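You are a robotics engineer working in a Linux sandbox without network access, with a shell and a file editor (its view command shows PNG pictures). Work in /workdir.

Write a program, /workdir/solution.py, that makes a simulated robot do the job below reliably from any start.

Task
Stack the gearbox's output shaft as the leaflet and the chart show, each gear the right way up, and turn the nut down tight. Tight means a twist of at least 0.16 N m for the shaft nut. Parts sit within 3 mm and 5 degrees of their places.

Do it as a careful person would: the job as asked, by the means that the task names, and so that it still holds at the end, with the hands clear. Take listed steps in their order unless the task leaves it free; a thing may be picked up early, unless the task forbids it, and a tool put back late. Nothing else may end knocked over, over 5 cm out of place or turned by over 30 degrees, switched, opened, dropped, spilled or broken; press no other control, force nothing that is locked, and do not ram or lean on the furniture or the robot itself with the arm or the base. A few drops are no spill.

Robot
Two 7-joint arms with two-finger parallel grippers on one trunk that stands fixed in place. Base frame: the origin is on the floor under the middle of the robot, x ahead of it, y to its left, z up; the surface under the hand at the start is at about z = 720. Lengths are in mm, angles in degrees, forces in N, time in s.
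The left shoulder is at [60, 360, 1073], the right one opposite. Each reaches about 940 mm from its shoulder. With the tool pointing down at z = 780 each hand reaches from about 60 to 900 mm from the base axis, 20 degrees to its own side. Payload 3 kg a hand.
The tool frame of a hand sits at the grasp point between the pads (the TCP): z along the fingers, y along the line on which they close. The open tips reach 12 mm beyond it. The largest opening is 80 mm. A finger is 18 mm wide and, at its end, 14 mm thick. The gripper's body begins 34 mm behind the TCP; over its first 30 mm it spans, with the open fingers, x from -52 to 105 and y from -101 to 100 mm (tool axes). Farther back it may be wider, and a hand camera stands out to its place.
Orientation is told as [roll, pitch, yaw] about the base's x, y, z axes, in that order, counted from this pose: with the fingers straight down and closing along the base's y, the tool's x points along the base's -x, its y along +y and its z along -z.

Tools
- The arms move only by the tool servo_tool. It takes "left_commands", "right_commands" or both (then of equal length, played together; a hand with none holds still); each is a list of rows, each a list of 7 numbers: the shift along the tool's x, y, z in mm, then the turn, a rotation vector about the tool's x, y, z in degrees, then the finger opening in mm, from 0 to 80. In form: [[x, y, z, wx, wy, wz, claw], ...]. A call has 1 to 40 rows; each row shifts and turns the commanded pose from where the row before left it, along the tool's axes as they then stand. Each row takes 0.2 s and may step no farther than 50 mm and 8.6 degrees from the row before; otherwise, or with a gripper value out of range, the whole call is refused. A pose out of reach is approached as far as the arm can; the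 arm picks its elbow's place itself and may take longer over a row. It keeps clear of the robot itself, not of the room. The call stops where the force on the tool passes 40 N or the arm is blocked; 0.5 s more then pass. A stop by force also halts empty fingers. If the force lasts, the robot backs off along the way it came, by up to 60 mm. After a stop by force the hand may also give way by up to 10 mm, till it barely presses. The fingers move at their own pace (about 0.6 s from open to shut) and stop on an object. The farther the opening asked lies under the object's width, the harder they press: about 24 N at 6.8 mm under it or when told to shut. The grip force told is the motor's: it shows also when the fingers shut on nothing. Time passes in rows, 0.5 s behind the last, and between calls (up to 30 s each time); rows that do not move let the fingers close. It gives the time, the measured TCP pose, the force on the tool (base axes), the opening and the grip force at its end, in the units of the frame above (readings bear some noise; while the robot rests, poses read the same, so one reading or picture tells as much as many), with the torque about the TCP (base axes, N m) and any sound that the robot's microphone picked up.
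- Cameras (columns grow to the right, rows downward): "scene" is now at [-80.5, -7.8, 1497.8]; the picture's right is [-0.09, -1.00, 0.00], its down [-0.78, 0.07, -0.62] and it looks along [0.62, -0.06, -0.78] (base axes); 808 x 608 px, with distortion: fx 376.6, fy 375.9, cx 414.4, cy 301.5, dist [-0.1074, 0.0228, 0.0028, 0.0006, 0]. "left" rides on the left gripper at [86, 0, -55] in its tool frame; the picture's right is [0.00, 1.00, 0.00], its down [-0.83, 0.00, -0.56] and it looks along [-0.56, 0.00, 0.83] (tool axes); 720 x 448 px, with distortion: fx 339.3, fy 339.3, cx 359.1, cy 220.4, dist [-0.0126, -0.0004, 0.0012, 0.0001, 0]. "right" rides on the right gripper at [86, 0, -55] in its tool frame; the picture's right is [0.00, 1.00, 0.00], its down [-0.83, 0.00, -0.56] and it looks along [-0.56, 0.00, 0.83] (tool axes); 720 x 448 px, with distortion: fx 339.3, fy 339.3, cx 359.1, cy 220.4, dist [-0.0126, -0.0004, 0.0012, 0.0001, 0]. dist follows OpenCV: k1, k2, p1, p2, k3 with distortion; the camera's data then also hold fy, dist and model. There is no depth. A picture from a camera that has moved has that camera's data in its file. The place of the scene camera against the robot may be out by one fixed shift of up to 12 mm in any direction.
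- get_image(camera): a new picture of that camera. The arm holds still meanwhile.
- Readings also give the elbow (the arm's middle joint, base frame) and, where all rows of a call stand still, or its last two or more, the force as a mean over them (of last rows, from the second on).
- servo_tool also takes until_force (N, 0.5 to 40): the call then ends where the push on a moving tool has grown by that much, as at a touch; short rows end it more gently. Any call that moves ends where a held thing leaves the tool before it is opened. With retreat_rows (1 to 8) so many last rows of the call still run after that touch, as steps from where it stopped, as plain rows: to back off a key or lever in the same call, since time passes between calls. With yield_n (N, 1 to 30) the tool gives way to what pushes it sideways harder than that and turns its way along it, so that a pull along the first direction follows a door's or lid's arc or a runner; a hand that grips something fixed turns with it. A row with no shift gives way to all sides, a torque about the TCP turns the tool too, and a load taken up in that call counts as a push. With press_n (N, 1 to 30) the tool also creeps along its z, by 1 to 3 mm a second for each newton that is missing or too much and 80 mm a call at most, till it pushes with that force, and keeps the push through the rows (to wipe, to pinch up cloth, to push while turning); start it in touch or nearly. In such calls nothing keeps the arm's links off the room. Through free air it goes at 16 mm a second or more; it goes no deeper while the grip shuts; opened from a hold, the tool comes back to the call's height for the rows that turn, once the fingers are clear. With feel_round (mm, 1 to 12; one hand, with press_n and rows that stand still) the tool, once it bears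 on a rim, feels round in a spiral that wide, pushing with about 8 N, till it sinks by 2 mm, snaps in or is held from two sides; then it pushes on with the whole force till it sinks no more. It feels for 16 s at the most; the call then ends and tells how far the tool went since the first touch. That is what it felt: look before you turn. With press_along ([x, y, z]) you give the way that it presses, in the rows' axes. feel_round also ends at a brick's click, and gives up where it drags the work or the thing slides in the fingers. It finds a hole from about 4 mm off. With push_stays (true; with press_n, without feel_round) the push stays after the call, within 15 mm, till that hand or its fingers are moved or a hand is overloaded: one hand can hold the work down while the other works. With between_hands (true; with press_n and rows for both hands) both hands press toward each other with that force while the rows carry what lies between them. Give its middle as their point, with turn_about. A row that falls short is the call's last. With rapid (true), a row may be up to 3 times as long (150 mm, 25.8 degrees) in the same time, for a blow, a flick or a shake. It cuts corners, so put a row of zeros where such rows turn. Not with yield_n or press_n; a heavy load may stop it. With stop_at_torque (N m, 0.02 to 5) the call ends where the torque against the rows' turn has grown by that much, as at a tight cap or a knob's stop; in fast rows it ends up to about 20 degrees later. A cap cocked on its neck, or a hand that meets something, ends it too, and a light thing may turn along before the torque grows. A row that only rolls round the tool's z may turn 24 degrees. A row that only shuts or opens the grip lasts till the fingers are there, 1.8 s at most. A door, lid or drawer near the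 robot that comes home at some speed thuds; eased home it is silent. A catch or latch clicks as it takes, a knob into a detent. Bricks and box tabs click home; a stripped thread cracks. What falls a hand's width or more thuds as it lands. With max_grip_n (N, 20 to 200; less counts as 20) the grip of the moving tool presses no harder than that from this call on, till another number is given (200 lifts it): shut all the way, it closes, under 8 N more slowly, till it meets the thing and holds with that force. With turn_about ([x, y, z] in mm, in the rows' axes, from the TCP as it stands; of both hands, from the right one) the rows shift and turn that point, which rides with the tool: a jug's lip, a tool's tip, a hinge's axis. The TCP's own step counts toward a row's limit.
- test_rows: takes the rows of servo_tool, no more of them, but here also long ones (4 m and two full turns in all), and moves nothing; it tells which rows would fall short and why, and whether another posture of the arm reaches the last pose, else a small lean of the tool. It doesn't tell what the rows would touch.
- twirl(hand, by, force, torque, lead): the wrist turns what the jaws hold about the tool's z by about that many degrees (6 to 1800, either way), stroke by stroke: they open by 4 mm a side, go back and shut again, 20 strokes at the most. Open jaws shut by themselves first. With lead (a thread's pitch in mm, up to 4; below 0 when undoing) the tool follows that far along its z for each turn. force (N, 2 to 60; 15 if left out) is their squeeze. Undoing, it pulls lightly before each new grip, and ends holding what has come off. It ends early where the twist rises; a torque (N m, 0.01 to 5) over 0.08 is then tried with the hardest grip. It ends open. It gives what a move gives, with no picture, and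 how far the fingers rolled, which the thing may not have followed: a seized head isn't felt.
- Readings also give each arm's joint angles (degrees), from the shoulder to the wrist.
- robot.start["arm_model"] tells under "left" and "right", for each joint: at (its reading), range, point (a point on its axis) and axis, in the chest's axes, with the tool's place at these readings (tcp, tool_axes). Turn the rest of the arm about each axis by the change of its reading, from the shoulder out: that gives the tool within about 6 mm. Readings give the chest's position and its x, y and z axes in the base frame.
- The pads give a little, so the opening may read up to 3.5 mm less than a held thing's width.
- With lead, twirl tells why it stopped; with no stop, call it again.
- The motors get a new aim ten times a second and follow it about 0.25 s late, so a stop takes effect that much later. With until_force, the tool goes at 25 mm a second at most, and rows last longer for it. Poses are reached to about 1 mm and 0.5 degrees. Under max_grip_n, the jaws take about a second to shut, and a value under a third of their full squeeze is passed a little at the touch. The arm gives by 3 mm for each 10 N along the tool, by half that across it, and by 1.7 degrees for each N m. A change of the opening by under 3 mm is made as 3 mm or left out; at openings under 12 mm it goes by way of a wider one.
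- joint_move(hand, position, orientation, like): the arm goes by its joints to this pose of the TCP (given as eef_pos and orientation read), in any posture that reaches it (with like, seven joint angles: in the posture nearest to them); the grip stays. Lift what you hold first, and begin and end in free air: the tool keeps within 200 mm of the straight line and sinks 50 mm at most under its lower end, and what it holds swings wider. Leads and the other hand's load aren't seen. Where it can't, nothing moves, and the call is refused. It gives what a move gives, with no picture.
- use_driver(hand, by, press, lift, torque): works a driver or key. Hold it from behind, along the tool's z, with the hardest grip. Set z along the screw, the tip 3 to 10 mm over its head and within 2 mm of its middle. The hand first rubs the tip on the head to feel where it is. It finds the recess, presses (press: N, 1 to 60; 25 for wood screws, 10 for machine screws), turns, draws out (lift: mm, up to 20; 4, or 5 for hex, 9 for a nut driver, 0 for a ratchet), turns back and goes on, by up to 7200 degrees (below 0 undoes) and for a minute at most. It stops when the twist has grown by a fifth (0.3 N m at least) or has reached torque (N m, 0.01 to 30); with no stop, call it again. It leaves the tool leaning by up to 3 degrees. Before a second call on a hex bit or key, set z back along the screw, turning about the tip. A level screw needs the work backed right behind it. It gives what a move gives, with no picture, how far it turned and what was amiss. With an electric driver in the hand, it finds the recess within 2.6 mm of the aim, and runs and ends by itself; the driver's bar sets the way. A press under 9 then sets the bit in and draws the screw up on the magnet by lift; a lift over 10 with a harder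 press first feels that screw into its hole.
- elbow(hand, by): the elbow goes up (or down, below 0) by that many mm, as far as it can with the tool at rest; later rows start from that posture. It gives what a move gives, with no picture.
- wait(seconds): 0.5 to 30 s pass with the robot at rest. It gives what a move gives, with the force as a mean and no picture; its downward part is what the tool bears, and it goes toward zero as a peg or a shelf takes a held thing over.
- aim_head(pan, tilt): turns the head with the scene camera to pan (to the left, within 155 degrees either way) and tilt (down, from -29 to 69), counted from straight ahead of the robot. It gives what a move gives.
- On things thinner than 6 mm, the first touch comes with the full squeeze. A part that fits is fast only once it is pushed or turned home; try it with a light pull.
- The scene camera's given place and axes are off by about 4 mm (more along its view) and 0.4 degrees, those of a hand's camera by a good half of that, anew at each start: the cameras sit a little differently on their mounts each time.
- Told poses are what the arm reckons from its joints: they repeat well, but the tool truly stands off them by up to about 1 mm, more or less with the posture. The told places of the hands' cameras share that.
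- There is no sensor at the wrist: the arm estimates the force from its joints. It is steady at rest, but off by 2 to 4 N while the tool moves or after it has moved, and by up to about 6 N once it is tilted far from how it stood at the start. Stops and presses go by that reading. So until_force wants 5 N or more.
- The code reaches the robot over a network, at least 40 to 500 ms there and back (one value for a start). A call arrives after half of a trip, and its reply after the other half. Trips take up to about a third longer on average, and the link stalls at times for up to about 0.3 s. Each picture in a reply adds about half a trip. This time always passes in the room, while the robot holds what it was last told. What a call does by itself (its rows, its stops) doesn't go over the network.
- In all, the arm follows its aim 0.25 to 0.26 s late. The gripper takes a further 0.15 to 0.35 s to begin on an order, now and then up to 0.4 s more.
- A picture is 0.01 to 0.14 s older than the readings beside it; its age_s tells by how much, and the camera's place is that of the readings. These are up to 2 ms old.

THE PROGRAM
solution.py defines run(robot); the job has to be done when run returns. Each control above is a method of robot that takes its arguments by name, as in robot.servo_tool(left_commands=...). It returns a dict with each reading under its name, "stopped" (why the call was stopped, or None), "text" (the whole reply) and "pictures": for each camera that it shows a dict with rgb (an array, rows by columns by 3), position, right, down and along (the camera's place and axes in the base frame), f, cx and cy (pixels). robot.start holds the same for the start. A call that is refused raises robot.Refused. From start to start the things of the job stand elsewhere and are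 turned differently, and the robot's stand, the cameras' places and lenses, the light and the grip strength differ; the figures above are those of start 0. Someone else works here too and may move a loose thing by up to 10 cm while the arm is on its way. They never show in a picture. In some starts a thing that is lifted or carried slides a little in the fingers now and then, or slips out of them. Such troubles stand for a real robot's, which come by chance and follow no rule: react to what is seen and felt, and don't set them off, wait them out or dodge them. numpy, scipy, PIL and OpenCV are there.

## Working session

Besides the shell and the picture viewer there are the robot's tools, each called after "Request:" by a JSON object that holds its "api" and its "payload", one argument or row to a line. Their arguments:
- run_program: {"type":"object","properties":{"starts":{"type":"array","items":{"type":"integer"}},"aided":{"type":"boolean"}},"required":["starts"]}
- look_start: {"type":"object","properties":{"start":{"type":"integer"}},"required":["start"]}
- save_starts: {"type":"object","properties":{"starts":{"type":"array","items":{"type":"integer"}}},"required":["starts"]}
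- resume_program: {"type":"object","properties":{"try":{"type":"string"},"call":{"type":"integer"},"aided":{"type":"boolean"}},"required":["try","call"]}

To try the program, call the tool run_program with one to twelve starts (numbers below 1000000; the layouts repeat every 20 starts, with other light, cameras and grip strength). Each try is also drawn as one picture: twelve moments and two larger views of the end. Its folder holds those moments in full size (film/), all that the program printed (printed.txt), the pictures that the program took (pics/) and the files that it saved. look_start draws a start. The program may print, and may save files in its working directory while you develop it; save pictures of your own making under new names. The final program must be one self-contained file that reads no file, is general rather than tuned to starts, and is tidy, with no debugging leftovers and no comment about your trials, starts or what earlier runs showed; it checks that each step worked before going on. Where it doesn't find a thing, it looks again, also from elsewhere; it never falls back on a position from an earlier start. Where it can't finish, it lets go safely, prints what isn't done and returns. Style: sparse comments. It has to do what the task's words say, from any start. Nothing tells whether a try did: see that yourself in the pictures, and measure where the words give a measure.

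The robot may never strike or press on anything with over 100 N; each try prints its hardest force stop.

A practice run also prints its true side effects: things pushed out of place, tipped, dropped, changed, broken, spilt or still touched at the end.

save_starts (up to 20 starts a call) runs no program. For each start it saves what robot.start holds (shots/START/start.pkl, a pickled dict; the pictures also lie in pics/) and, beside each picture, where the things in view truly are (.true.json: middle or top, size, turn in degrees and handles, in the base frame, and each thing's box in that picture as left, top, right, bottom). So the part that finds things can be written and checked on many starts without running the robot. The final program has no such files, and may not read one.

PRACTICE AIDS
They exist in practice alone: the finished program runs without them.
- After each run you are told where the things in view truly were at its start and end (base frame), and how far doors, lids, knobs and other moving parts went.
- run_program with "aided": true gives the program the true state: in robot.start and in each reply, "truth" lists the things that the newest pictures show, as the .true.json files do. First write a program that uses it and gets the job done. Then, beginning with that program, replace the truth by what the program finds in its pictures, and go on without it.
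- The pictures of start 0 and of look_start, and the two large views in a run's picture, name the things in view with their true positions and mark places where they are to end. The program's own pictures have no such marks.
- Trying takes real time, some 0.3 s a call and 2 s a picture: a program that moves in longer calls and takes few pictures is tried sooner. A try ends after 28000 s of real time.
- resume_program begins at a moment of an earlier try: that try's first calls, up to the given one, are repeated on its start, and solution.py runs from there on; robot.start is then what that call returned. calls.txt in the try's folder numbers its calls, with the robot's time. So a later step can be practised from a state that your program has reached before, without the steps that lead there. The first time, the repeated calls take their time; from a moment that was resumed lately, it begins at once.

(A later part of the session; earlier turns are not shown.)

```bash
cd /workdir && cat src/e_arm.py
```

```text
def box(*sides):
    """Points on the surface of a box, about 13 mm apart."""
    points = np.stack(np.meshgrid(*[np.linspace(a, b, int((b - a) / 13) + 2) for a, b in sides]), -1).reshape(-1, 3)
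    return points[np.isclose(points[:, :, None], sides).any((1, 2))]


def fingers(opening):
    return np.array([(x, s * (opening / 2 + y), z) for s in (-1, 1) for x in (-9, 0, 9)
                     for y, z in ((0, 12), (7, 12), (15, 12), (0, -6), (18, -6), (27, -22))])


BODY = np.concatenate([box((-26, 26), (-102, 102), (-108, -34)), box((-52, -26), (-16, 16), (-85, -45)),
                       box((77, 111), (-24, 24), (-85, -50)), box((26, 77), (-14, 14), (-105, -70)),
                       box((-70, -25), (25, 70), (-150, -108)),
                       [(46 * np.cos(a), 46 * np.sin(a), z) for a in np.arange(0, 6.3, 0.25) for z in (-110, -137, -165)]])
SPHERE = unit(box((-32, 32), (-32, 32), (-32, 32)))
CRUISE, CARRY = TIP + 88, TIP + 58


class Relief:
    """The heights of all that stands on the table."""
    STEP, CORNER, MARGINS = 2., np.array([60., -850.]), ((3, 1.5), (8, 5), (18, 14))

    def __init__(self, stands):
        self.grid = level_grid(self.CORNER + [520, 850], (520, 850), self.STEP, 0)[..., :2]
        beyond = self.grid[..., 0] - np.interp(self.grid[..., 1], *stands)
        self.height = (TABLE + np.clip(2.15 * beyond, 0, 275)).astype(np.float32)

    def add(self, centre, top, covers):
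        i, j = ((centre[:2] - self.CORNER) / self.STEP).astype(int)
        window = np.s_[max(i - 45, 0):max(i + 46, 0), max(j - 45, 0):max(j + 46, 0)]
        self.height[window] = np.maximum(self.height[window], top * covers(self.grid[window] - centre[:2]))

    def add_disc(self, centre, radius, top):
        self.add(centre, top, lambda d: np.linalg.norm(d, axis=2) < radius)

    def add_block(self, centre, half, top, yaw=0.):
        self.add(centre, top, lambda d: (abs(d @ turn([0, 0, yaw])[:2, :2]) < half).all(2))

    def cap(self, centre, radius, top):
        """What a fallen part lies on is no higher than the part's underside."""
        near = np.linalg.norm(self.grid - centre[:2], axis=2) < radius
        self.height[near & (self.height > top) & (self.height < top + 12)] = max(top, TABLE)

    def room(self, points, sideways_only=False):
        """For each set of points, how many of the margins it keeps."""
        cell = np.rint((points[..., :2] - self.CORNER) / self.STEP).astype(int)
        i, j = np.moveaxis(np.clip(cell, 0, np.array(self.height.shape) - 1), -1, 0)
        kept = 0
        for beside, above in self.MARGINS:
            n = 2 * int(np.ceil(beside / self.STEP)) + 1
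            grown = cv2.dilate(self.height, cv2.getStructuringElement(cv2.MORPH_ELLIPSE, (n, n)))
            kept = kept + (points[..., 2] > grown[i, j] + (0 if sideways_only else above)).all(-1)
        return kept


Plan = namedtuple('Plan', 'cost arm p R q')
NO_PLAN = Plan(np.inf, None, None, None, None)
Hold = namedtuple('Hold', 'name foot axis width')  # in the tool's frame


class Arm:
    def __init__(self, job, hand):
        self.job, self.robot, self.hand = job, job.robot, hand
        start = self.robot.start
        self.kin = Kinematics(start['arm_model'][hand], np.array(start['chest position']), SIDE[hand])
        self.aim = p, R = self.pose
        told = View(start['pictures'][hand])
        self.eye, self.lens_axes = R.T @ (told.eye - p), Rot.from_matrix(told.axes @ R).as_matrix()
        self.claw, self.parked = 80., False
        self.shaft = self.posture = self.hold = None

    def read(self, name):
        return np.array(self.job.reply[f'{self.hand}_{name}'], float)

    @property
    def pose(self):
        return self.read('eef_pos'), attitude(*self.read('orientation')[::-1])

    def view(self):
        p, R = self.pose
        view = View(self.robot.get_image(camera=self.hand)['pictures'][self.hand], p + R @ self.eye, self.lens_axes @ R.T)
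        half = self.read('opening') / 2
        pad = [(x, y, z) for x in (2 if self.claw == 0 else -10, 9.5) for y, z in ((0.5, 11.5), (15, 11.5), (18, -8), (0.5, -8))]
        shank = [(x, y, z) for x in (-11, 11) for y, z in ((4, -8), (16, 6), (48, -38), (6, -38))]
        for corners in (pad, shank):
            for s in (-1, 1):
                view.mask(p + ((np.array(corners) + [0, half, 0]) * [1, s, 1]) @ R.T)
        grid = level_grid(self.job.centre, (190, 520), 8, TABLE)
        view.table = np.median(view.colours(grid)[view.sees(grid)], 0)
        return view

    def play(self, rows, **options):
        for i in range(0, len(rows), 40):
            self.job.reply = self.robot.servo_tool(**{f'{self.hand}_commands': rows[i:i + 40]}, **options)
            if self.job.reply['stopped']:
                self.aim = self.pose
                return self.job.reply['stopped']
        return None

    def line(self, p, R=None, step=45., **options):
        """A straight move. With a stop asked for in the options it tells whether it was stopped."""
        start, now = self.aim
        R = now if R is None else R
        spin = np.degrees(Rot.from_matrix(now.T @ R).as_rotvec())
        n = int(max(np.linalg.norm(p - start) / step, np.linalg.norm(spin) / 8)) + 1
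        rows = [[*((now @ turn(spin * i / n)).T @ (p - start) / n).tolist(), *(spin / n).tolist(), float(self.claw)]
                for i in range(n)]
        self.aim = p, R
        stop = self.play(rows, **options)
        if stop and 'blocked' in stop and step > 10 and np.linalg.norm(self.read('force')) < 12:
            return self.line(p, R, 10, **options)
        if stop and not options:
            raise Trouble(stop)
        if not options and np.linalg.norm(self.pose[0] - p) > 6:
            self.aim = self.pose
            raise Trouble(f'the {self.hand} arm fell short')
        return bool(stop)

    def rise(self, z, **options):
        return self.line(at(self.aim[0], z), **options)

    def grip(self, opening):
        self.claw, self.hold = float(min(opening, 80)), None
        self.play([[0, 0, 0, 0, 0, 0, self.claw]])

    def take(self, thing):
        (p, R), width = self.pose, thing.handle[1]
        self.grip(0)
        self.hold = Hold(thing.name, R.T @ (thing.foot - p), R.T @ thing.axis, width)
        log('grip', self.read('opening'), self.read('grasp_force'), self.read('force'), self.hold.foot, self.read('joint angles').round())
        self.check_hold()

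    def check_hold(self):
        if abs(self.read('opening') - self.hold.width + 0.5) > 4:
            raise Trouble(f'the {self.hold.name} is not in the fingers')

    def held(self):
        p, R = self.pose
        return Loose(self.hold.name, p + R @ self.hold.foot, R @ self.hold.axis)

    def swing(self, p, R, like):
        """A move through free air into the posture next to like."""
        q = self.kin.inverse(p, R, like)[0][0]
        self.parked = False
        self.job.reply = self.robot.joint_move(hand=self.hand, position=p.tolist(), like=q.tolist(),
                                               orientation=Rot.from_matrix(R @ DOWN).as_euler('xyz', degrees=True).tolist())
        self.aim = p, R
        if self.job.reply['stopped'] or np.linalg.norm(self.pose[0] - p) > 6:
            self.aim = self.pose
            raise Trouble(self.job.reply['stopped'] or f'the {self.hand} arm fell short')

    def park(self):
        if not self.parked:
            p = np.array([400., SIDE[self.hand] * 500, CRUISE + 40])
            self.swing(p, DOWN, self.kin.upright(p))
            self.parked = True

    def stand_over_shaft(self):
        self.swing(at(self.shaft, CRUISE), DOWN, self.posture)
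        self.grip(80)
        self.rise(TIP + 20, step=20)

    def settle(self, point, target):
        """The joints come to rest in small steps: tries poses close by till this point of the tool is on target."""
        (p, R), misses = self.aim, []
        for i in range(16):
            now, Q = self.pose
            misses.append(now - self.aim[0])
            if gap(now + Q @ point, target) < 0.22 + 0.02 * i:
                break
            Q = turn([0, 0, self.job.rng.uniform(-2, 2)]) @ R
            self.line(at(target - Q @ point - np.sum(misses, 0) / (len(misses) + 0.5), p[2] + self.job.rng.uniform(0, 2)), Q)

    def plan_from_above(self, relief, p, R, cost, opening):
        yaws = np.degrees(np.arctan2(-R[:, 0, 1], R[:, 1, 1]))
        seeds = np.array([self.kin.upright(point, yaw) for point, yaw in zip(p, yaws)])
        return min((self.plan(relief, p, R, cost + abs(yaws) / 120 + abs(elbow) / 40, opening, seeds + [-elbow, 0, elbow, 0, 0, 0, 0])
                    for elbow in (0, -30, 30)), key=lambda plan: plan.cost)

    def plan_sideways(self, relief, p, R):
        p, R = np.repeat(p, 400 // len(p), 0), np.repeat(R, 400 // len(p), 0)
        spread = self.job.rng.uniform(-1, 1, (len(p), 7)) * [40, 20, 40, 20, 150, 50, 130]
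        seeds = self.kin.inverse(p, R, self.posture + [0, 25, 0, 0, 0, 20, -45] + spread)[0]
        return self.plan(relief, p, R, np.linalg.norm(seeds - self.posture, axis=1) / 100, 80, seeds)

    def plan(self, relief, p, R, cost, opening, seeds):
        """The cheapest of these tool poses that the arm reaches and that leaves room all round."""
        q, reached, agility = self.kin.inverse(p, R, seeds)
        high, clear, _ = self.kin.inverse(p * [1, 1, 0] + CRUISE * UP, R, q, 20)
        cost = cost + np.maximum(abs(high - q).max(1) - 50, 0) / 10
        p, R, cost, q, agility = (a[reached & clear] for a in (p, R, cost, q, agility))
        if not len(q):
            return NO_PLAN
        centres, radii = self.kin.balls(q)
        limb = (centres[:, :, None] + radii[:, None, None] * SPHERE).reshape(len(q), -1, 3)
        tips, body = (p[:, None] + local @ R.transpose(0, 2, 1) for local in (fingers(opening), BODY))
        spare = np.minimum(q - self.kin.limits[:, 0], self.kin.limits[:, 1] - q).min(1)
        cost = (cost + np.array([np.inf, 1.5, 0.3, 0])[relief.room(tips, True)]
                + np.array([np.inf, 5, 1, 0])[relief.room(body)] + np.array([np.inf, 9, 2, 0])[relief.room(limb)]
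                + 0.2 * np.maximum(20 - spare, 0) + 40 * np.maximum(0.2 - agility, 0)
                + self.job.setbacks * (R[:, :, 0] @ self.job.rng.normal(0, 0.7, 3)))
        best = cost.argmin()
        return Plan(cost[best], self, p[best], R[best], q[best])
```

```bash
cd /workdir && cat src/f_job.py
```

```text
class Job:
    def __init__(self, robot):
        self.robot, self.reply = robot, robot.start
        self.rng = np.random.default_rng(0)
        self.arms = [Arm(self, hand) for hand in HANDS]
        self.centre = self.stands = self.first_views = None
        self.loose, self.boards = [], []
        self.done = self.setbacks = 0
        self.lost_over_shaft = False
        self.upset = False  # something may have fallen or been knocked
        self.threader = None  # the arm that has put the current part onto the shaft

    def give_way(self, arm):
        for other in self.arms:
            if other is not arm:
                other.park()

    # Finding things

    def find_shaft(self):
        self.centre = find_plate(View(self.robot.start['pictures']['scene']))
        for pan, tilt in ((0, 50), (20, 45), (-20, 45)):
            if self.centre is not None:
                return
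            self.give_way(None)
            self.reply = self.robot.aim_head(pan=pan, tilt=tilt)
            self.centre = find_plate(View(self.robot.get_image(camera='scene')['pictures']['scene']))
        if self.centre is None:
            raise Trouble('the shaft was not found')

    def calibrate(self, arm):
        """Views of the bare shaft give the camera's place on the hand, and the shaft's place for this arm."""
        self.give_way(arm)
        arm.swing(at(self.centre, CRUISE), DOWN, arm.kin.upright(self.centre))
        arm.posture = arm.read('joint angles')
        view = arm.view()
        found = max((fit(view, SHAFT, at(self.centre + [x, y], SHOULDER), [9, 9, 3, 0.5, 0.5])
                     for x in (-16, 0, 16) for y in (-16, 0, 16)), key=lambda f: f.score)
        top, shots = found.foot + SHAFT.height * found.axis, []
        for yaw, z in ((0, 25), (50, 25), (-50, 25), (0, 10), (0, -8)):
            if found.score < 0.2:
                raise Trouble('the shaft was not seen clearly')
            arm.line(at(top, TIP + z), attitude(yaw))
            p, R = arm.pose
            found = fit(arm.view(), SHAFT, top - SHAFT.height * UP, [4, 4, 4, 0.8, 0.8], passes=3)
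            shots.append((p, R, R.T @ (found.foot + 140 * found.axis - p) - arm.eye, R.T @ found.axis))
        p, R, ray, lean = map(np.array, zip(*shots))
        level = Rot.from_rotvec(np.cross(lean, R[:, 2]).mean(0)).as_matrix()
        marks = p + np.einsum('nij,nj->ni', R, arm.eye + ray @ level.T)
        rise = SHOULDER + 140 - marks[:, 2].mean()
        terms = np.concatenate([np.c_[-Q[:2, :2], np.eye(2)] for Q in R])
        shift = np.r_[np.linalg.lstsq(terms, marks[:, :2].ravel(), rcond=None)[0][:2], -rise]
        arm.eye, arm.lens_axes = arm.eye + shift, arm.lens_axes @ level.T
        marks += R @ shift
        arm.shaft = marks[[0, 3, 4]].mean(0) - 140 * UP
        log('cal', arm.hand, shift, np.degrees(Rot.from_matrix(level).as_rotvec()), arm.shaft, (marks - arm.shaft - 140 * UP).round(2).tolist(), found.score)
        self.centre = arm.shaft[:2]
        arm.rise(CRUISE)

    def overlook(self, arm, y):
        eye = np.array([max(self.centre[0] - 150, 340), y, TABLE + 380])
        slant = np.degrees(np.arctan2(self.centre[0] + np.array([-230, 230]) - eye[0], 380)).mean()
        R = attitude(0, 32 - slant)
        p = eye - R @ arm.eye
        self.give_way(arm)
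        if arm.claw < 80:
            arm.grip(80)
        arm.swing(p, R, arm.kin.upright(p))
        view = arm.view()
        for name, seat in STACK[:self.done]:
            shape = PARTS[name].shape
            view.mask(np.concatenate([circle(arm.shaft + (seat + z) * UP, r + 2) for r, z in shape.outer]))
        return view

    def sweep(self, arm, shift=0):
        return [self.overlook(arm, self.centre[1] + SIDE[arm.hand] * (y + shift)) for y in (110, 270, 430)]

    def before_stands(self, spots):
        return [spot for spot in spots if spot[0] < np.interp(spot[1], *self.stands)]

    def take_stock(self, views):
        """Matches the parts that are still to come to what stands on the table."""
        names = [name for name, _ in STACK[self.done:]]
        spots = [spot for spot in self.before_stands(round_spots(views, self.centre, (260, 680), 34))
                 if (abs(spot - self.centre) > [40, 55]).any()]
        rated = [rate_spot(views, spot) for spot in spots[:len(names) + 6]]
        merits = np.array([[r[name][0] for r in rated] for name in names]).reshape(len(names), -1)
        self.loose = []
        for i, j in zip(*linear_sum_assignment(-merits)):
            if merits[i, j] > 2:
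                place = rated[j][names[i]][1]
                self.loose.append(describe(best_views(views, place)[0], names[i], place))
        self.boards = self.boards or [thing for thing in self.loose if thing.ribs is not None]
        log('stock', len(self.loose), len(names), merits.max(1).round(1))

    def missing(self, name):
        return sum(n == name for n, _ in STACK[self.done:]) > sum(thing.name == name for thing in self.loose)

    def search(self, name):
        """Looks the table over again, also for a part that has fallen and lies any way up."""
        views = [view for arm in self.arms for view in self.sweep(arm, (0, 0, 0, 55, -55)[self.setbacks % 5])]
        self.take_stock(views)
        if self.missing(name) and self.lost_over_shaft:
            arm = self.arms[-1]
            arm.stand_over_shaft()
            found = self.locate(arm.view(), arm.shaft)[0]
            arm.rise(CRUISE)
            if found and found.score > 0.215:
                self.threader = arm
                return
        if self.missing(name) or self.setbacks % 2 == 0:
            others = [thing for thing in self.loose if thing.name != name or self.missing(name)]
            finds = [recognise(best_views(views, spot), name, spot, 24)
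                     for spot in self.before_stands(changed_spots(self.first_views, views, self.centre))[:6]]
            log('finds', [(round(e), t.middle.round().tolist(), round(angle(t.axis, UP))) for e, t in finds])
            finds = [(evidence * (0.3 if any(np.linalg.norm(t.middle - thing.middle) < 8 for t in others) else 1), thing)
                     for evidence, thing in finds]
            evidence, thing = max(finds, key=lambda find: find[0], default=(0, None))
            if evidence > 15:
                self.loose = [thing] + [t for t in self.loose if t.name != name or gap(t.middle, thing.middle) > 25]

    def relief(self, stacked, without=None):
        """The table with so many parts on the shaft; with None, the shaft is left out."""
        relief = Relief(self.stands)
        relief.add_block(self.centre, (50, 69), TABLE + 14)
        relief.add_block(self.centre, (25, 48), SHOULDER - 3)
        if stacked is not None:
            for r, z in SHAFT.outer:
                relief.add_disc(self.centre, r + 1, SHOULDER + z)
            for name, seat in STACK[:stacked]:
                for r, z in PARTS[name].shape.outer:
                    relief.add_disc(self.centre, r + 2, SHOULDER + seat + z)
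        for thing in self.loose:
            shape = thing.part.shape
            if not without or np.linalg.norm(thing.middle - without.middle) > 1:
                relief.add_disc(thing.middle, shape.radius + 2, thing.foot[2] - shape.lowest(-thing.axis))
        for thing in [] if without and without.ribs is not None else self.boards:
            relief.add_block(thing.foot, (55, 28), thing.foot[2], thing.ribs)
        if without and without.fallen:
            relief.cap(without.middle, without.part.shape.radius + 30, without.middle[2] - without.part.shape.height / 2)
        return relief

    # Picking up and setting down

    def plan_pick(self, thing, stacked):
        relief, plans = self.relief(stacked, thing), [NO_PLAN]
        ways = list(grasps(thing))
        for arm in self.arms:
            across = -SIDE[arm.hand] * thing.foot[1]
            if ways and across < 220:
                p, R, cost = map(np.array, zip(*ways))
                plans.append(arm.plan_from_above(relief, p, R, cost + across / 400, min(80, thing.handle[1] + 10)))
        return min(plans, key=lambda plan: plan.cost)

    def inspect(self, view, thing):
        """The thing as it shows from close by."""
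        if self.upset:
            evidence, seen = recognise([view], thing.name, thing.middle, 15)
            log('pose', evidence, seen.middle, seen.axis, seen.fallen, truly(self, thing))
            if seen.fallen and evidence > 15:
                alike = seen.part.under or seen.axis[2] > 0.35 or seen.axis @ thing.axis > 0
                return seen if alike else seen.flipped()
        rated = rate_spot([view], thing.middle[:2])
        log('look', [(n, round(rated[n][0], 1)) for n in sorted(rated, key=lambda n: -rated[n][0])[:2]], rated[thing.name][1] - thing.foot[:2])
        merit, place = rated[thing.name]
        if merit < max(1.5, 0.9 * max(other for other, _ in rated.values())):
            raise Trouble(f'the {thing.name} is not where it was')
        return describe(view, thing.name, place)

    def approach(self, thing, plan):
        """Brings a hand over the thing, and plans anew where a close look calls for it."""
        for _ in range(3):
            cost, arm, p, R, q = plan
            if cost == np.inf:
                break
            log('plan', thing.name, thing.middle[:2] - self.centre, arm.hand, cost, Rot.from_matrix(R @ DOWN).as_euler('xyz', degrees=True).round(), q.round())
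            self.give_way(arm)
            arm.swing(at(p, CRUISE), R, q)
            arm.claw = min(80, thing.handle[1] + 10)
            arm.rise(max(TABLE + 90, p[2] + 55))
            seen = self.inspect(arm.view(), thing)
            self.loose = [seen] + [t for t in self.loose if np.linalg.norm(t.middle - thing.middle) > 1]
            if angle(seen.axis, thing.axis) < 15 and (seen.ribs is None) == (thing.ribs is None):
                p, R = follow(p, R, thing, seen)
                if arm.plan(self.relief(self.done, seen), p[None], R[None], 0, arm.claw, arm.read('joint angles')).cost < cost + 6:
                    return seen, arm, p, R
            arm.rise(CRUISE)
            thing, plan = seen, self.plan_pick(seen, self.done)
        raise Trouble(f'the {thing.name} is out of reach')

    def pick(self, thing, plan):
        thing, arm, p, R = self.approach(thing, plan)
        shape, out = thing.part.shape, unit(UP - R[2, 1] * R[:, 1])
        arm.line(p + (shape.height + 18 - thing.handle[2] + shape.radius * np.hypot(*thing.axis[:2])) * out, R, step=25)
        if thing.fallen:
            seen = refit(arm.view(), thing)
            (p, R), thing = follow(p, R, thing, seen), seen
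            log('refit', seen.middle, seen.axis)
        # A washer that doesn't lie across ribs is taken with the fingertips down on what it lies on.
        skim = shape.height < 5 and (p - thing.foot) @ thing.axis > 12
        arm.line(p + 2 * skim * out, R, step=5, until_force=12)
        if (arm.pose[0] - p) @ out > 4:
            raise Trouble(f'the fingers met something beside the {thing.name}')
        if skim:
            arm.line(p - 5 * out, step=1, until_force=5)
        arm.take(thing)
        self.loose.pop(0)
        arm.line(p + 30 * out, step=15)
        arm.rise(CARRY)
        return arm

    def fetch(self, name):
        things = [thing for thing in self.loose if thing.name == name]
        things += [thing.flipped() for thing in things if abs(thing.axis[2]) < 0.35 and not thing.part.under]
        for thing in sorted(things, key=lambda t: (not t.fallen, gap(t.foot, self.centre))):
            plan = self.plan_pick(thing, self.done)
            if plan.cost < np.inf:
                return self.pick(thing, plan)
        raise Trouble(f'the {name} is out of reach' if things else f'no {name} was found')

    def set_aside(self, arm):
        """Sets the held part down flat where there is room all round."""
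        name, foot, axis, width = arm.hold
        relief, face = self.relief(self.done), 1 if axis[2] < 0.5 else -1
        x, y = np.moveaxis(relief.grid - self.centre, -1, 0)
        merit = np.minimum(cv2.distanceTransform((relief.height <= TABLE).astype(np.uint8), cv2.DIST_L2, 5) * relief.STEP, 80)
        merit -= 0.03 * np.hypot(x, y) + 0.3 * np.maximum(abs(relief.grid[..., 0] - 520) - 130, 0)
        merit[(abs(x) > 140) | (abs(y) > 450) | (np.hypot(x, y) < 175) | (SIDE[arm.hand] * relief.grid[..., 1] < -100)] = -1e3
        # The hand leans by 55 degrees at most; from there a part that was taken on edge tips flat by itself.
        lean = Rot.from_matrix(tipped(UP, face * DOWN @ axis)).as_rotvec(degrees=True)
        ways = []
        for _ in range(5):
            spot, cost = relief.grid[np.unravel_index(merit.argmax(), merit.shape)], -merit.max() / 4
            merit[np.linalg.norm(relief.grid - spot, axis=2) < 70] = -1e3
            for yaw in range(0, 360, 30):
                R = turn([0, 0, yaw]) @ turn(lean / max(1, np.linalg.norm(lean) / 55)) @ DOWN
                ways.append((at(spot, TABLE - PARTS[name].shape.lowest(R @ axis)) - R @ foot + 3 * UP, R, cost))
        cost, _, p, R, q = arm.plan_from_above(relief, *map(np.array, zip(*ways)), min(80, width + 10))
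        if cost == np.inf:
            raise Trouble(f'there is no room to set the {name} down')
        log('aside', name, p[:2] - self.centre, cost, lean.round(), q.round())
        arm.swing(at(p, CARRY), R, q)
        arm.line(p + 14 * UP, step=35)
        arm.line(p - 9 * UP, step=2, until_force=7)
        self.loose.append(Loose(name, at(arm.held().middle, TABLE - PARTS[name].shape.lowest(face * UP) * (face < 0)), face * UP))
        arm.grip(width + 10)
        arm.rise(CRUISE)

    def turn_over(self, giver):
        """Passes a part that is held upside down to the other hand, which takes it by its top."""
        taker = next(arm for arm in self.arms if arm is not giver)
        meet = np.array([450., 0., TIP + 200])
        for arm, apart in ((giver, 0), (taker, 180)):
            R = attitude(90 * SIDE[arm.hand], 90) @ turn([0, 0, 45])
            cost, _, p, R, q = arm.plan_sideways(self.relief(self.done), [meet - apart * R[:, 2]], [R])
            if cost == np.inf:
                raise Trouble('the hands cannot meet')
            log('meet', arm.hand, cost, q.round())
            arm.swing(p, R, q)
        thing = giver.held()
        taker.claw = thing.part.width + 12
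        taker.line(thing.foot + (thing.part.grip + 30) * thing.axis, step=25)
        giver.check_hold()
        thing = refit(taker.view(), thing)
        log('passed', thing.foot - giver.held().foot, thing.axis)
        p, R = thing.foot + thing.part.grip * thing.axis, tipped(-thing.axis, R[:, 2]) @ R
        taker.line(p + 14 * thing.axis, R, step=10)
        taker.line(p, step=2, until_force=7)
        taker.take(thing)
        giver.grip(giver.hold.width + 10)
        for arm in (giver, taker):
            arm.line(arm.aim[0] - 90 * arm.aim[1][:, 2], step=20)
        giver.park()
        return taker

    def bring(self, name):
        """Ends with the part held straight and the right way up."""
        for _ in range(4):
            arm = self.fetch(name)
            if angle(arm.hold.axis, UP) < 8:
                arm = self.turn_over(arm)
            if angle(arm.hold.axis, -UP) < 8:
                return arm
            self.set_aside(arm)
        raise Trouble(f'the {name} cannot be held straight')

    def clear_ahead(self):
        """Moves away the parts that the growing stack would put out of reach."""
        waiting = sorted(self.loose, key=lambda t: gap(t.foot, self.centre))
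        for step, (name, _) in enumerate(STACK):
            thing = next((t for t in waiting if t.name == name), None)
            waiting = [t for t in waiting if t is not thing]
            if thing and thing.ribs is None and gap(thing.foot, self.centre) < 170:
                now = self.plan_pick(thing, 0)
                if self.plan_pick(thing, step).cost > now.cost + 4:
                    self.set_aside(self.pick(thing, now))

    # Putting on

    def hidden(self, view, shaft):
        """A test for the points that the shaft and the top of the stack hide."""
        solids = [(SHAFT, 0)] + [(PARTS[name].shape, seat) for name, seat in STACK[:self.done][-3:]]
        return lambda points: np.any([shape.hides(points - shaft - (z - 0.7) * UP, view.eye - shaft - (z - 0.7) * UP)
                                      for shape, z in solids], 0)

    def measure_hold(self, arm, span, tilts):
        arm.check_hold()
        thing, view, (p, R) = arm.held(), arm.view(), arm.pose
        guesses = [turn(tilt * R[:, 1]) for tilt in tilts]
        fits = [fit(view, thing.part.shape, p + Q @ (thing.foot - p), span, Q @ thing.axis, self.hidden(view, arm.shaft), 3)
                for Q in guesses]
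        found = max(fits, key=lambda f: f.score - angle(f.axis, thing.axis) / 500)
        log('hold', R.T @ (found.foot - thing.foot), (R.T @ found.axis)[:2] * 57.3, np.array([f.score for f in fits]))
        arm.hold = arm.hold._replace(foot=R.T @ (found.foot - p), axis=R.T @ found.axis)

    def thread(self, arm, name, seat):
        """Lowers the held part over the shaft as far as the hand can go."""
        def pose(z):
            R = tipped(UP, DOWN @ arm.hold.axis) @ DOWN if angle(arm.hold.axis, -UP) > 1 else DOWN
            p = at(arm.shaft, z) - R @ arm.hold.foot
            return at(p, max(p[2], TIP - 29.5, SHOULDER + seat + 13.5)), R

        bore = PARTS[name].shape.bore
        end, step, force = {'nut': (SHAFT.height - 8, 1.5, 6), 'small bearing': (seat + 4, 3, 10)}.get(name, (seat + 1.5, 5, 10))
        arm.swing(at(arm.shaft, CARRY), DOWN, arm.posture)
        for attempt in range(4):
            arm.line(*pose(TIP + 14))
            self.measure_hold(arm, [5, 2, 6, 2, 6], (0, -11, 11, -22, 22))
            if angle(arm.hold.axis, -UP) > 12:
                raise Trouble(f'the {name} hangs askew in the fingers')
            if bore < 12 or attempt:
                arm.line(*pose(TIP + 2))
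                arm.settle(arm.hold.foot, arm.shaft + self.rng.normal(0, 0.3 * attempt, 3))
            else:
                arm.line(*pose(TIP + 5))
            touched = arm.line(*pose(SHOULDER + end), step=step, until_force=force)
            log('lowered', self.reply['stopped'], arm.held().foot - arm.shaft, arm.read('force'))
            arm.check_hold()
            if arm.held().foot[2] < TIP - (3.5 if name == 'nut' else 6):
                self.threader = arm
                if not touched and bore > 15:
                    self.measure_hold(arm, [3, 1, 4, 1, 4], [0])
                    arm.settle(arm.hold.foot, arm.shaft)
                return
        raise Trouble(f'the {name} does not go over the shaft')

    def locate(self, view, shaft):
        """Where on the shaft the current part is, if at all, and whether that is its seat."""
        name, seat = STACK[self.done]
        shape, hidden, goal = PARTS[name].shape, self.hidden(view, shaft), shaft + seat * UP
        view = view.tuned(PARTS[name])
        play, tilt = min(shape.bore - 12, 7) if shape.bore > 16 else 2, 15 if shape.height < 14 else 8
        fits = [fit(view, shape, shaft + z * UP, [play, play, 7, tilt, tilt], hidden=hidden)
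                for z in np.arange(seat + 4, 186, 12)]
        home = fit(view, shape, goal, [1, 1, 2, 1, 1], hidden=hidden)
        found = max([f for f in fits if f.evidence > 0.25 * home.evidence] + [home],
                    key=lambda f: f.score * (1.4 if f.foot[2] > goal[2] + 40 else 1.07 if f is home else 1))
        if found.evidence < 12 or colour_shows_through(view, PARTS[name], found, hidden):
            log('absent', found)
            return None, False
        # The distance from the camera is known less well than the rest.
        off, ray = found.foot - goal + shape.height * (found.axis - UP), unit(view.eye - goal - shape.height * UP)
        log('scan', np.array([max(f.score for f in fits), home.score]), round(found.evidence), found.foot - goal, off @ ray, np.linalg.norm(np.cross(off, ray)), angle(found.axis, UP))
        return found, abs(off @ ray - 0.5) < 4.5 and np.linalg.norm(np.cross(off, ray)) < 2 and angle(found.axis, UP) < 4

    def push(self, arm, end):
        """Pushes straight down to end, or till the force is firm."""
        rest = arm.read('force')[2]
        for _ in range(60):
            p, force = arm.pose[0], arm.read('force')[2] - rest
            if force > 30 or p[2] < end[2] - 3:
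                break
            if arm.line(arm.aim[0] + at(0.5 * (end - p), -np.clip((33 - force) / 2.5, 1, 8)), step=3, until_force=40):
                break
        log('pushed', arm.pose[0] - end, arm.read('force'), near(self))
        arm.line(arm.pose[0] + 10 * UP, step=10)

    def come_sideways(self, z):
        """A plan to point a hand at the shaft from the side where it has most room down to height z."""
        R = np.array([attitude(yaw, 75) for yaw in range(0, 360, 10)])
        p = at(self.centre, z) - 8 * unit(R[:, :, 2] * [1, 1, 0])
        return min((arm.plan_sideways(self.relief(None), p, R) for arm in self.arms), key=lambda plan: plan.cost)

    def seat_sideways(self, name, seat):
        """Presses a tight part home, or brings a loose one that lies askew onto the shaft's axis."""
        part = PARTS[name]
        on_top, beside = part.shape.height + 11.8, max(part.grip, 14.5)
        cost, arm, _, R, q = self.come_sideways(SHOULDER + seat + (on_top if part.shape.bore < 16 else beside))
        if cost == np.inf:
            raise Trouble('the shaft cannot be reached from the side')
        log('side', arm.hand, cost, Rot.from_matrix(R @ DOWN).as_euler('xyz', degrees=True).round(), q.round())
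        back, shaft = -unit(R[:, 2] * [1, 1, 0]), arm.shaft
        self.give_way(arm)
        arm.swing(at(shaft, CRUISE + 50) + 60 * back, R, q)
        for attempt, shift in enumerate((0, -2, 2, -4, 4, None)):
            arm.claw = 80
            arm.line(at(shaft, max(TIP - 45, SHOULDER + seat + on_top + 20)) + 60 * back, step=30)
            view = arm.view()
            bare = fit(view, SHAFT, shaft, [4, 4, 3, 0.7, 0.7], hidden=lambda points: points[:, 2] < SHOULDER + seat + 50, passes=3)
            if seat < 100:
                shaft = bare.foot + 130 * (bare.axis - UP)
            found, seated = self.locate(view, shaft)
            log('SIDE', name, seated, near(self))
            if seated and attempt or not found or shift is None:
                break
            if part.shape.bore < 16 or attempt in (2, 4):
                # A wedged part is pushed at its high side.
                high = 0 if part.seal else -0.5 * part.shape.radius * unit(found.axis * [1, 1, 0]) @ back
                end = at(shaft, SHOULDER + seat if part.seal else max(found.foot[2] - 10, SHOULDER + seat))
                end += on_top * UP + (9.3 + shift + high) * back
                arm.rise(max(arm.aim[0][2], found.foot[2] + on_top + 11))
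                arm.line(at(end, found.foot[2] + on_top + 11), step=20)
                arm.grip(2 * part.shape.bore + (8 if part.seal else 3))
                self.push(arm, end)
            else:
                middle = found.foot + part.shape.height / 2 * (found.axis - UP)
                arm.line(middle + 4 * back + (part.shape.height + 22) * UP, step=20)
                arm.line(middle + 4 * back + beside * UP, step=4, until_force=8)
                point = R.T @ (middle - arm.pose[0]) * [1, 0, 1]
                arm.grip(0)
                for _ in range(2):
                    p, Q = arm.pose
                    arm.line(arm.aim[0] + at(shaft - p - Q @ point, 1), step=1.5, until_force=15)
                log('nudged', arm.read('opening'), arm.read('force'), near(self))
                arm.grip(part.width + 10)
                arm.rise(arm.aim[0][2] + 25, step=15)
        arm.line(at(shaft, CRUISE + 50) + 60 * back)
        arm.park()
        if not seated:
            raise Trouble(f'the {name} does not go home')

    def nut_height(self, arm):
        view = arm.view()
        fits = [fit(view, PARTS['nut'].shape, at(arm.shaft, TIP - z), [0.5, 0.5, 4, 2, 2], hidden=self.hidden(view, arm.shaft))
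                for z in (2, 8, 14)]
        foot = max(fits, key=lambda f: f.score).foot
        ray = view.eye - foot
        return foot[2] - ray[2] * (foot - arm.shaft)[:2] @ ray[:2] / (ray[:2] @ ray[:2])

    def tighten(self, arm, seat):
        """Turns the nut down till it sits on its washer and a fresh grip turns it no further."""
        for _ in range(14):
            if not arm.hold:
                height = self.nut_height(arm)
                for _ in range(2):
                    arm.aim = arm.pose
                    arm.line(at(arm.shaft, height + 17), DOWN, step=5, until_force=8)
            self.reply = self.robot.twirl(hand=arm.hand, by=600, lead=1.5, torque=TORQUE)
            arm.aim, arm.claw, arm.hold = arm.pose, float(arm.read('opening')), None
            log('twirl', self.reply['stopped'], self.reply['fingers rolled'], self.reply['strokes'], arm.pose[0] - arm.shaft, arm.read('orientation'), self.nut_height(arm) - SHOULDER - seat)
            if 'torque' in (self.reply['stopped'] or '') and self.reply['fingers rolled'] < 65:
                if self.nut_height(arm) < SHOULDER + seat + 3:
                    return
                self.reply = self.robot.twirl(hand=arm.hand, by=-240, lead=-1.5, force=60)
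                arm.aim = arm.pose
                arm.grip(42)
        raise Trouble('the nut does not get tight')

    def add(self, name, seat):
        if self.threader:
            self.give_way(self.threader)
            self.threader.stand_over_shaft()
        else:
            self.thread(self.bring(name), name, seat)
        arm = self.threader
        if name == 'nut':
            self.tighten(arm, seat)
            arm.rise(CRUISE)
            return
        arm.grip(80)
        if name == 'small bearing':
            arm.line(at(arm.shaft, TIP + 14), DOWN)
            arm.grip(26)
            self.push(arm, arm.shaft + (seat + PARTS[name].shape.height + 12) * UP)
            arm.grip(80)
        seated = self.locate(arm.view(), arm.shaft)[1]
        log('SEAT', name, seated, near(self))
        arm.rise(CRUISE)
        if not seated:
            self.seat_sideways(name, seat)

    # Recovering

    def withdraw(self, arm):
        """Brings the hand up into free air, empty."""
        arm.aim = p, R = arm.pose
        lost = arm.hold and arm.read('opening') < arm.hold.width - 4.5
        if lost:
            self.lost_over_shaft = gap(p, self.centre) < 45
        if lost or not arm.hold or self.threader or p[2] < TABLE + 60:
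            arm.grip(arm.read('opening') + 8)
        if p[2] < CRUISE - 10:
            if R[2, 2] > -0.5:
                arm.line(p + 10 * UP - max(60 - gap(p, self.centre), 0) * unit(R[:, 2] * [1, 1, 0]), step=15)
            arm.rise(CRUISE, step=25)
        if arm.hold:
            self.give_way(arm)
            self.set_aside(arm)

    def back_off(self):
        for _, arm in product(range(3), sorted(self.arms, key=lambda arm: bool(arm.hold))):
            try:
                self.withdraw(arm)
            except (Trouble, self.robot.Refused) as trouble:
                print(f'While backing off: {trouble}.')

    def persist(self, step, *arguments):
        """Tries a step till it works, with the hands emptied and raised after each setback."""
        for self.setbacks in range(8):
            try:
                return step(*arguments)
            except (Trouble, self.robot.Refused) as trouble:
                log('TROUBLE', trouble)
                self.upset, reason = True, str(trouble)
                self.back_off()
        raise Trouble(reason)

    def prepare(self):
        self.find_shaft()
        views = []
        for arm in self.arms:
            self.calibrate(arm)
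            views += self.sweep(arm)
        self.first_views, self.stands = views, stand_foot(views, self.centre)
        self.take_stock(views)

    def next_part(self, name, seat):
        if not self.threader and (self.setbacks or self.missing(name)):
            self.search(name)
        if not self.threader and not self.done and self.setbacks < 3:
            self.clear_ahead()
        self.add(name, seat)
        self.done, self.threader, self.lost_over_shaft = self.done + 1, None, False


def run(robot):
    job = Job(robot)
    try:
        job.persist(job.prepare)
        for name, seat in STACK:
            job.persist(job.next_part, name, seat)
        job.persist(job.give_way, None)
    except Trouble as trouble:
        print(f'Stopped: {trouble}. Not done:', ', '.join(name for name, _ in STACK[job.done:]) or 'parking the arms')
```

```bash
cd /workdir && cat dev/devtail.py dev/build.py dev/dv.py dev/lg dev/ed.py; ls dev runs | head -120
```

```text
# ---- development aids
import pickle, time, traceback
np.set_printoptions(suppress=True, linewidth=220, precision=2)
DEV = {'job': None, 'n': 0, 'truth': {}}
def log(*a):
    j = DEV['job']
    s = ' '.join(f'{x:.2f}' if isinstance(x, (float, np.floating)) else str(x) for x in a).replace('np.float64', '')
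    with open('log.txt', 'a') as f: f.write(f"[{j.reply['time']:.0f} v{DEV['n']}] {s}\n")
    if a[0] in ('TROUBLE',): print(f"{j.reply['time']:.0f} step {j.done}", s[:150])
def near(j):
    ts = [t for t in j.reply.get('truth') or [] if gap(t['centre'], j.centre) < 25]
    return [(t['name'][:10], (np.array(t['centre'][:2]) - j.centre).round().tolist(), t['centre'][2] - t['size'][2] / 2 - SHOULDER, t['tilt']) for t in sorted(ts, key=lambda t: -t['centre'][2])[:2]]
TN = {'large ball bearing': 'large bearing', 'brass synchro ring': 'brass ring', 'synchro hub': 'hub', 'shift sleeve': 'sleeve', 'spacer ring': 'spacer', 'small ball bearing': 'small bearing', 'shaft nut': 'nut'}
def truly(j, thing):
    ts = [t for t in DEV['truth'] or [] if TN.get(t['name'], t['name']) == thing.name]
    return [('true', t['centre'], t['tilt']) for t in sorted(ts, key=lambda t: gap(t['centre'], thing.foot))[:1]]
_init, _view = Job.__init__, Arm.view
def _i(self, robot):
    DEV['job'] = self; _init(self, robot)
    get = robot.get_image
    def g(**k):
        r = get(**k); DEV['truth'] = r.get('truth'); return r
    robot.get_image = g
def _v(self, *a, **k):
    v = _view(self, *a, **k); DEV['n'] += 1
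    tag = traceback.extract_stack()[-2].name
    lens = dict(v.lens); lens['rgb'] = cv2.imencode('.png', lens['rgb'])[1]
    pickle.dump(dict(lens=lens, eye=v.eye, axes=v.axes, free=np.packbits(v.free), table=v.table, pose=self.pose, shaft=self.shaft, done=self.job.done, hand=self.hand,
                     hold=self.hold and tuple(self.hold), truth=self.job.reply.get('truth'), seen=DEV['truth'], centre=self.job.centre), open(f"v{DEV['n']:03d}_{self.job.done:02d}_{tag}.pkl", 'wb'))
    return v
Job.__init__, Arm.view = _i, _v
#!/usr/bin/env python3
import glob, sys, re
s = ''.join(open(f).read() for f in sorted(glob.glob('/workdir/src/*.py')))
if 'final' in sys.argv:
    s = ''.join(l for l in s.splitlines(True) if not re.match(r'\s*log\(', l))
else:
    s += open('/workdir/dev/devtail.py').read()
    for f in sys.argv[1:]: s += open(f).read()
open('/workdir/solution.py', 'w').write(s)
compile(s, 'solution.py', 'exec'); print(len(s.splitlines()), 'lines')
import pickle, glob, sys, time, os
for f in sorted(glob.glob('/workdir/src/*.py')): exec(open(f).read())
np.set_printoptions(suppress=True, linewidth=200, precision=2)
exec('def draw' + open('/workdir/dev/vt.py').read().split('def draw')[1].split('NAMES')[0])
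TN = {'large ball bearing': 'large bearing', 'brass synchro ring': 'brass ring', 'synchro hub': 'hub', 'shift sleeve': 'sleeve', 'spacer ring': 'spacer', 'small ball bearing': 'small bearing', 'shaft nut': 'nut'}
def log(*a): pass
def loadf(f):
    d = pickle.load(open(f, 'rb')); d['lens']['rgb'] = cv2.imdecode(d['lens']['rgb'], 1)
    v = View(d['lens'], d['eye'], d['axes']); v.free = np.unpackbits(d['free']).reshape(v.free.shape); v.table = d['table']; v.d = d; v.file = f
    return v
def lv(run, st, n): return loadf(glob.glob(f'/workdir/runs/{run:03d}_start{st}/v{n:03d}_*.pkl')[0])
def fake(v):
    j = Job.__new__(Job); j.done = v.d['done']; j.centre = v.d['centre']; return j
#!/bin/bash
# usage: lg run start [grep -E pattern]
grep -E "${3:-.}" /workdir/runs/$1_start$2/log.txt | tr -s ' ' | sed "s/\[ /[/g; s/ \]/]/g; s/'//g" | cut -c1-${W:-230}
def sub(f, a, b, n=1):
    p = '/workdir/' + f; s = open(p).read()
    assert s.count(a) >= 1 and (n == 0 or s.count(a) == n), (f, s.count(a), a[:60])
    open(p, 'w').write(s.replace(a, b))
def between(f, a, b, new):
    p = '/workdir/' + f; s = open(p).read(); i = s.index(a); j = s.index(b, i) if b else len(s)
    open(p, 'w').write(s[:i] + new + s[j:])
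dev:
ba.py
build.py
cam.py
cheat.py
d2.py
devtail.py
dims.py
dv.py
e1.py
e2.py
e3.py
e4.py
e5.py
e6.py
e7.py
ed.py
kin0.py
lg
lib0.py
lib1.py
lo.py
lo2.py
m.py
pl.py
pl2.py
pl3.py
pt.py
q1.py
q2.py
s1.py
sh1.py
shafts.npy
shafts2.npy
ss.py
t1.py
t2.py
topng.py
v1.py
v2.py
v3.py
v4.py
v5.py
vt.py
x1.py
x2.py
x3.py
x4.py
x5.py

runs:
002_start0
003_start0
004_start0
005_start0
006_start0
007_start0
008_start0
009_start1
009_start10
009_start12
009_start13
009_start17
009_start18
009_start19
009_start3
009_start5
009_start7
010_start0
010_start13
010_start3
010_start5
011_start0
011_start13
011_start3
011_start5
012_start5
013_start5
014_start0
015_start0
016_start20
016_start21
016_start22
016_start24
```

View /workdir/start0/pics/000_scene.png

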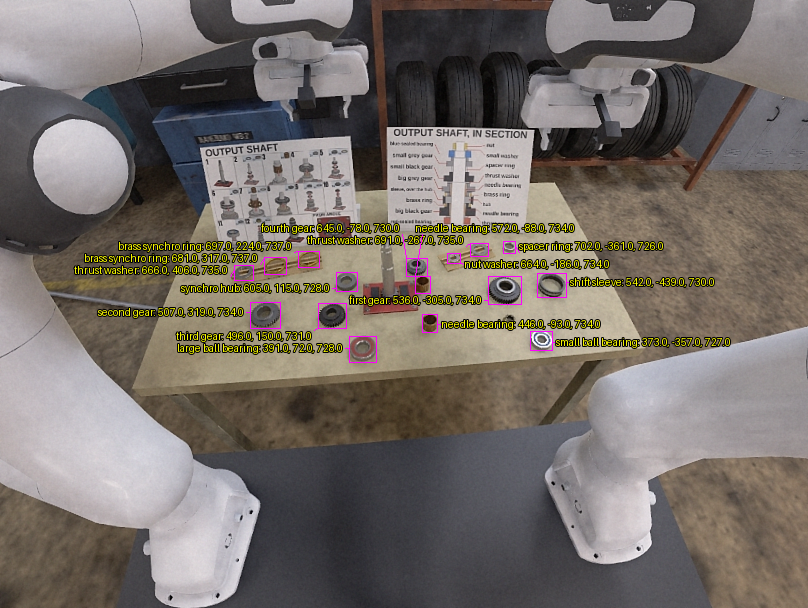

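```bash
cd /workdir && W=170 dev/lg 016 22 'TROUBLE|finds|stock|pose|SIDE|nudged|aside' ; echo; W=200 dev/lg 016 21 . | grep -B5 -A8 TROUBLE | head -60; grep -n -i -E "moved|slid|slip" runs/016_start21/*.txt | head
```

```text
[43 v18] stock 17 17 [15.8 13.5 17.7 22.1 9.5 10.7 14. 9.5 17.7 12.4 13.5 7.9 7.8 12.2 14.1 10.6 6.4]
[97 v23] SIDE large bearing False [(large ball, [0.0, -0.0], 84.0, 0)]
[123 v24] SIDE large bearing True [(large ball, [0.0, -0.0], 0.0, 0)]
[165 v29] TROUBLE the fingers met something beside the needle bearing
[187 v35] stock 15 15 [17.5 21.6 9.9 10.9 14.4 9.9 17.5 12.2 9.5 7.7 8. 12.2 14.2 10.7 6.4]
[200 v36] pose 198.21 [683.57 112.24 734.5] [0. 0. 1.] False [(true, [683.0, 112.0, 734.0], 0)]
[205 v36] TROUBLE the fingers met something beside the needle bearing
[231 v42] stock 15 15 [17.7 23.1 10.1 11. 14.2 10.1 17.7 12.5 10. 7.7 8.6 11.8 14.2 10.7 6.6]
[231 v42] finds [(195, [554.0, 76.0, 743.0], 75), (199, [680.0, 670.0, 744.0], 47), (211, [369.0, 291.0, 747.0], 80)]
[247 v43] pose 199.46 [367.61 303.04 739.3] [0.9 0.01 0.43] True [(true, [486.0, 259.0, 734.0], 0)]
[254 v44] pose 172.41 [357.14 294.29 743.54] [0.99 0. 0.14] True [(true, [486.0, 259.0, 734.0], 0)]
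[260 v45] pose 170.68 [356.11 287.64 749.18] [0.99 0. 0.14] True [(true, [486.0, 259.0, 734.0], 0)]
[266 v46] TROUBLE the needle bearing is not in the fingers
[289 v52] stock 15 15 [17.6 23.3 9.1 12.8 13.3 9.1 17.6 14.4 13.7 9. 8.3 10.5 12.6 8.2 6.7]
[303 v53] pose 218.26 [683.32 112.21 734.5] [0. 0. 1.] False [(true, [683.0, 112.0, 734.0], 0)]
[309 v53] TROUBLE the fingers met something beside the needle bearing
[334 v59] stock 15 15 [10.5 21.2 8.2 11.9 14.3 8.2 10.5 9.7 9.3 8.4 6.2 12.6 14.7 9.7 7.1]
[334 v59] finds [(229, [555.0, 82.0, 753.0], 75), (183, [561.0, -310.0, 746.0], 7), (172, [571.0, -114.0, 732.0], 22), (112, [580.0, 244.0, 744.0], 19), (50, [468.0, 87.0
[355 v60] pose 225.79 [681.29 114.14 734.5] [0. 0. 1.] False [(true, [682.0, 114.0, 734.0], 0)]
[382 v64] pose 403.85 [563.93 -310.4 734.5] [0. 0. 1.] False [(true, [564.0, -311.0, 734.0], 0)]
[417 v68] pose 399.10 [710.86 253.88 737.] [0. 0. 1.] False [(true, [711.0, 254.0, 737.0], 0)]
[446 v72] pose 178.75 [455.06 -47.93 728.] [0. 0. 1.] False [(true, [456.0, -48.0, 728.0], 0)]
[475 v76] pose 594.49 [688.53 -394.99 730.] [0. 0. 1.] False [(true, [689.0, -395.0, 730.0], 0)]
[514 v80] pose 438.40 [698.48 348.51 737.] [0. 0. 1.] False [(true, [699.0, 348.0, 737.0], 0)]
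[546 v84] pose 217.38 [485.16 258.57 734.5] [0. 0. 1.] False [(true, [486.0, 259.0, 734.0], 0)]
[572 v88] pose 142.78 [580.16 241.56 734.5] [0. 0. 1.] False [(true, [581.0, 242.0, 734.0], 0)]
[604 v92] SIDE second gear True [(second gea, [0.0, -0.0], 70.5, 4), (needle bea, [0.0, -0.0], 65.5, 2)]
[612 v92] nudged 61.6 [-0.7 -2.5 6.2] [(second gea, [0.0, -0.0], 70.5, 4), (needle bea, [0.0, -0.0], 65.5, 1)]
[616 v93] SIDE second gear False [(second gea, [2.0, -2.0], 88.5, 11), (needle bea, [0.0, -0.0], 64.5, 0)]
[624 v93] nudged 26.1 [6.9 2.4 -0.3] [(needle bea, [0.0, -0.0], 64.5, 0), (second gea, [1.0, 1.0], 64.5, 0)]
[627 v94] SIDE second gear True [(needle bea, [0.0, -0.0], 64.5, 0), (second gea, [1.0, 1.0], 64.5, 0)]
[638 v95] pose 346.55 [687.6 436.66 735.] [0. 0. 1.] False [(true, [687.0, 438.0, 735.0], 0)]
[660 v99] pose 101.79 [464.28 105.95 730.5] [0. 0. 1.] False [(true, [465.0, 106.0, 731.0], 0)]
[688 v102] pose 167.76 [463.08 -192.56 726.] [0. 0. 1.] False [(true, [464.0, -192.0, 726.0], 0)]
[712 v105] pose 155.28 [579.27 -112.81 730.] [0. 0. 1.] False [(true, [580.0, -113.0, 730.0], 0)]
[736 v108] pose 344.09 [435.75 -284.63 727.] [0. 0. 1.] False [(true, [436.0, -285.0, 727.0], 0)]
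[756 v109] lowered stopped in row 11 (right hand): the force on the tool changed by as much as was asked; the commanded pose now lies on the rows line, as far along as th
[775 v111] pose 232.65 [717.58 -82.11 734.5] [0. 0. 1.] False [(true, [718.0, -83.0, 734.0], 0)]
[798 v114] pose 153.85 [503.95 -400.48 726.5] [0. 0. 1.] False []

[280 v46] colour 0.00
[280 v46] scan [0.42 0.42] 89 [-0.64 -0.21 0.5] 0.81 0.40 0.49
[280 v46] SEAT hub True [(synchro hu, [-0.0, 0.0], 49.0, 0), (brass sync, [-1.0, 0.0], 41.5, 0)]
[282 v46] plan sleeve [-40.05 -443.7] right -0.73 [0. 0. 0.] [9. 26. 0. 151. -0. 3. 9.]
[288 v47] look [(sleeve, (13.0)), (second gear, (1.0))] [0.54 0.61]
[290 v47] TROUBLE the fingers met something beside the sleeve
[312 v53] stock 11 11 [13.5 8.7 12.4 11.3 8.9 9.1 9.7 11.3 10.1 7.4 5.5]
[312 v53] plan sleeve [-51.85 -522.33] right -0.76 [0. 0. 0.] [-2. 25. -0. 154. -0. 1. -2.]
[322 v54] pose 579.29 [443.37 -371.56 730.] [0. 0. 1.] False [(true, [444.0, -372.0, 730.0], 0)]
[322 v54] look [(sleeve, (12.8)), (second gear, (0.9))] [0.49 1.01]
[330 v54] grip 69.5 25.6 [-0.4 0.6 0.7] [-0.7 0.41 14.7] [-2. 25. 0. 154. 0. 1. -2.]
[339 v55] hold [0.79 -0.42 -0.55] [0.04 -0.02] [0.49 0.32 0.3 0.21 0.21]
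[344 v55] lowered None [-0.35 -0.04 139.64] [0.2 -0.8 -0.3]
[344 v56] hold [0. 0. 0.] [0.04 -0.02] [0.52]
```

```bash
cd /workdir && ls runs/016_start21 | grep -v pkl; grep -n -B6 -A4 -E "^ *[0-9]+.* 29[01]\." runs/016_start21/calls.txt | cut -c1-260 | head -40
```

```text
calls.txt
film
film.png
log.txt
pics
printed.txt
solution.py
216-216 281.9 s servo_tool
217-217 284.3 s joint_move
218-218 286.1 s joint_move
219-219 287.7 s servo_tool
220-220 287.8 s get_image
221-221 289.4 s servo_tool
222:222 290.5 s servo_tool
223:223 291.3 s servo_tool
224-224 292.1 s servo_tool
225-225 294.8 s servo_tool
226-226 295.6 s servo_tool
227-227 296.3 s servo_tool
```

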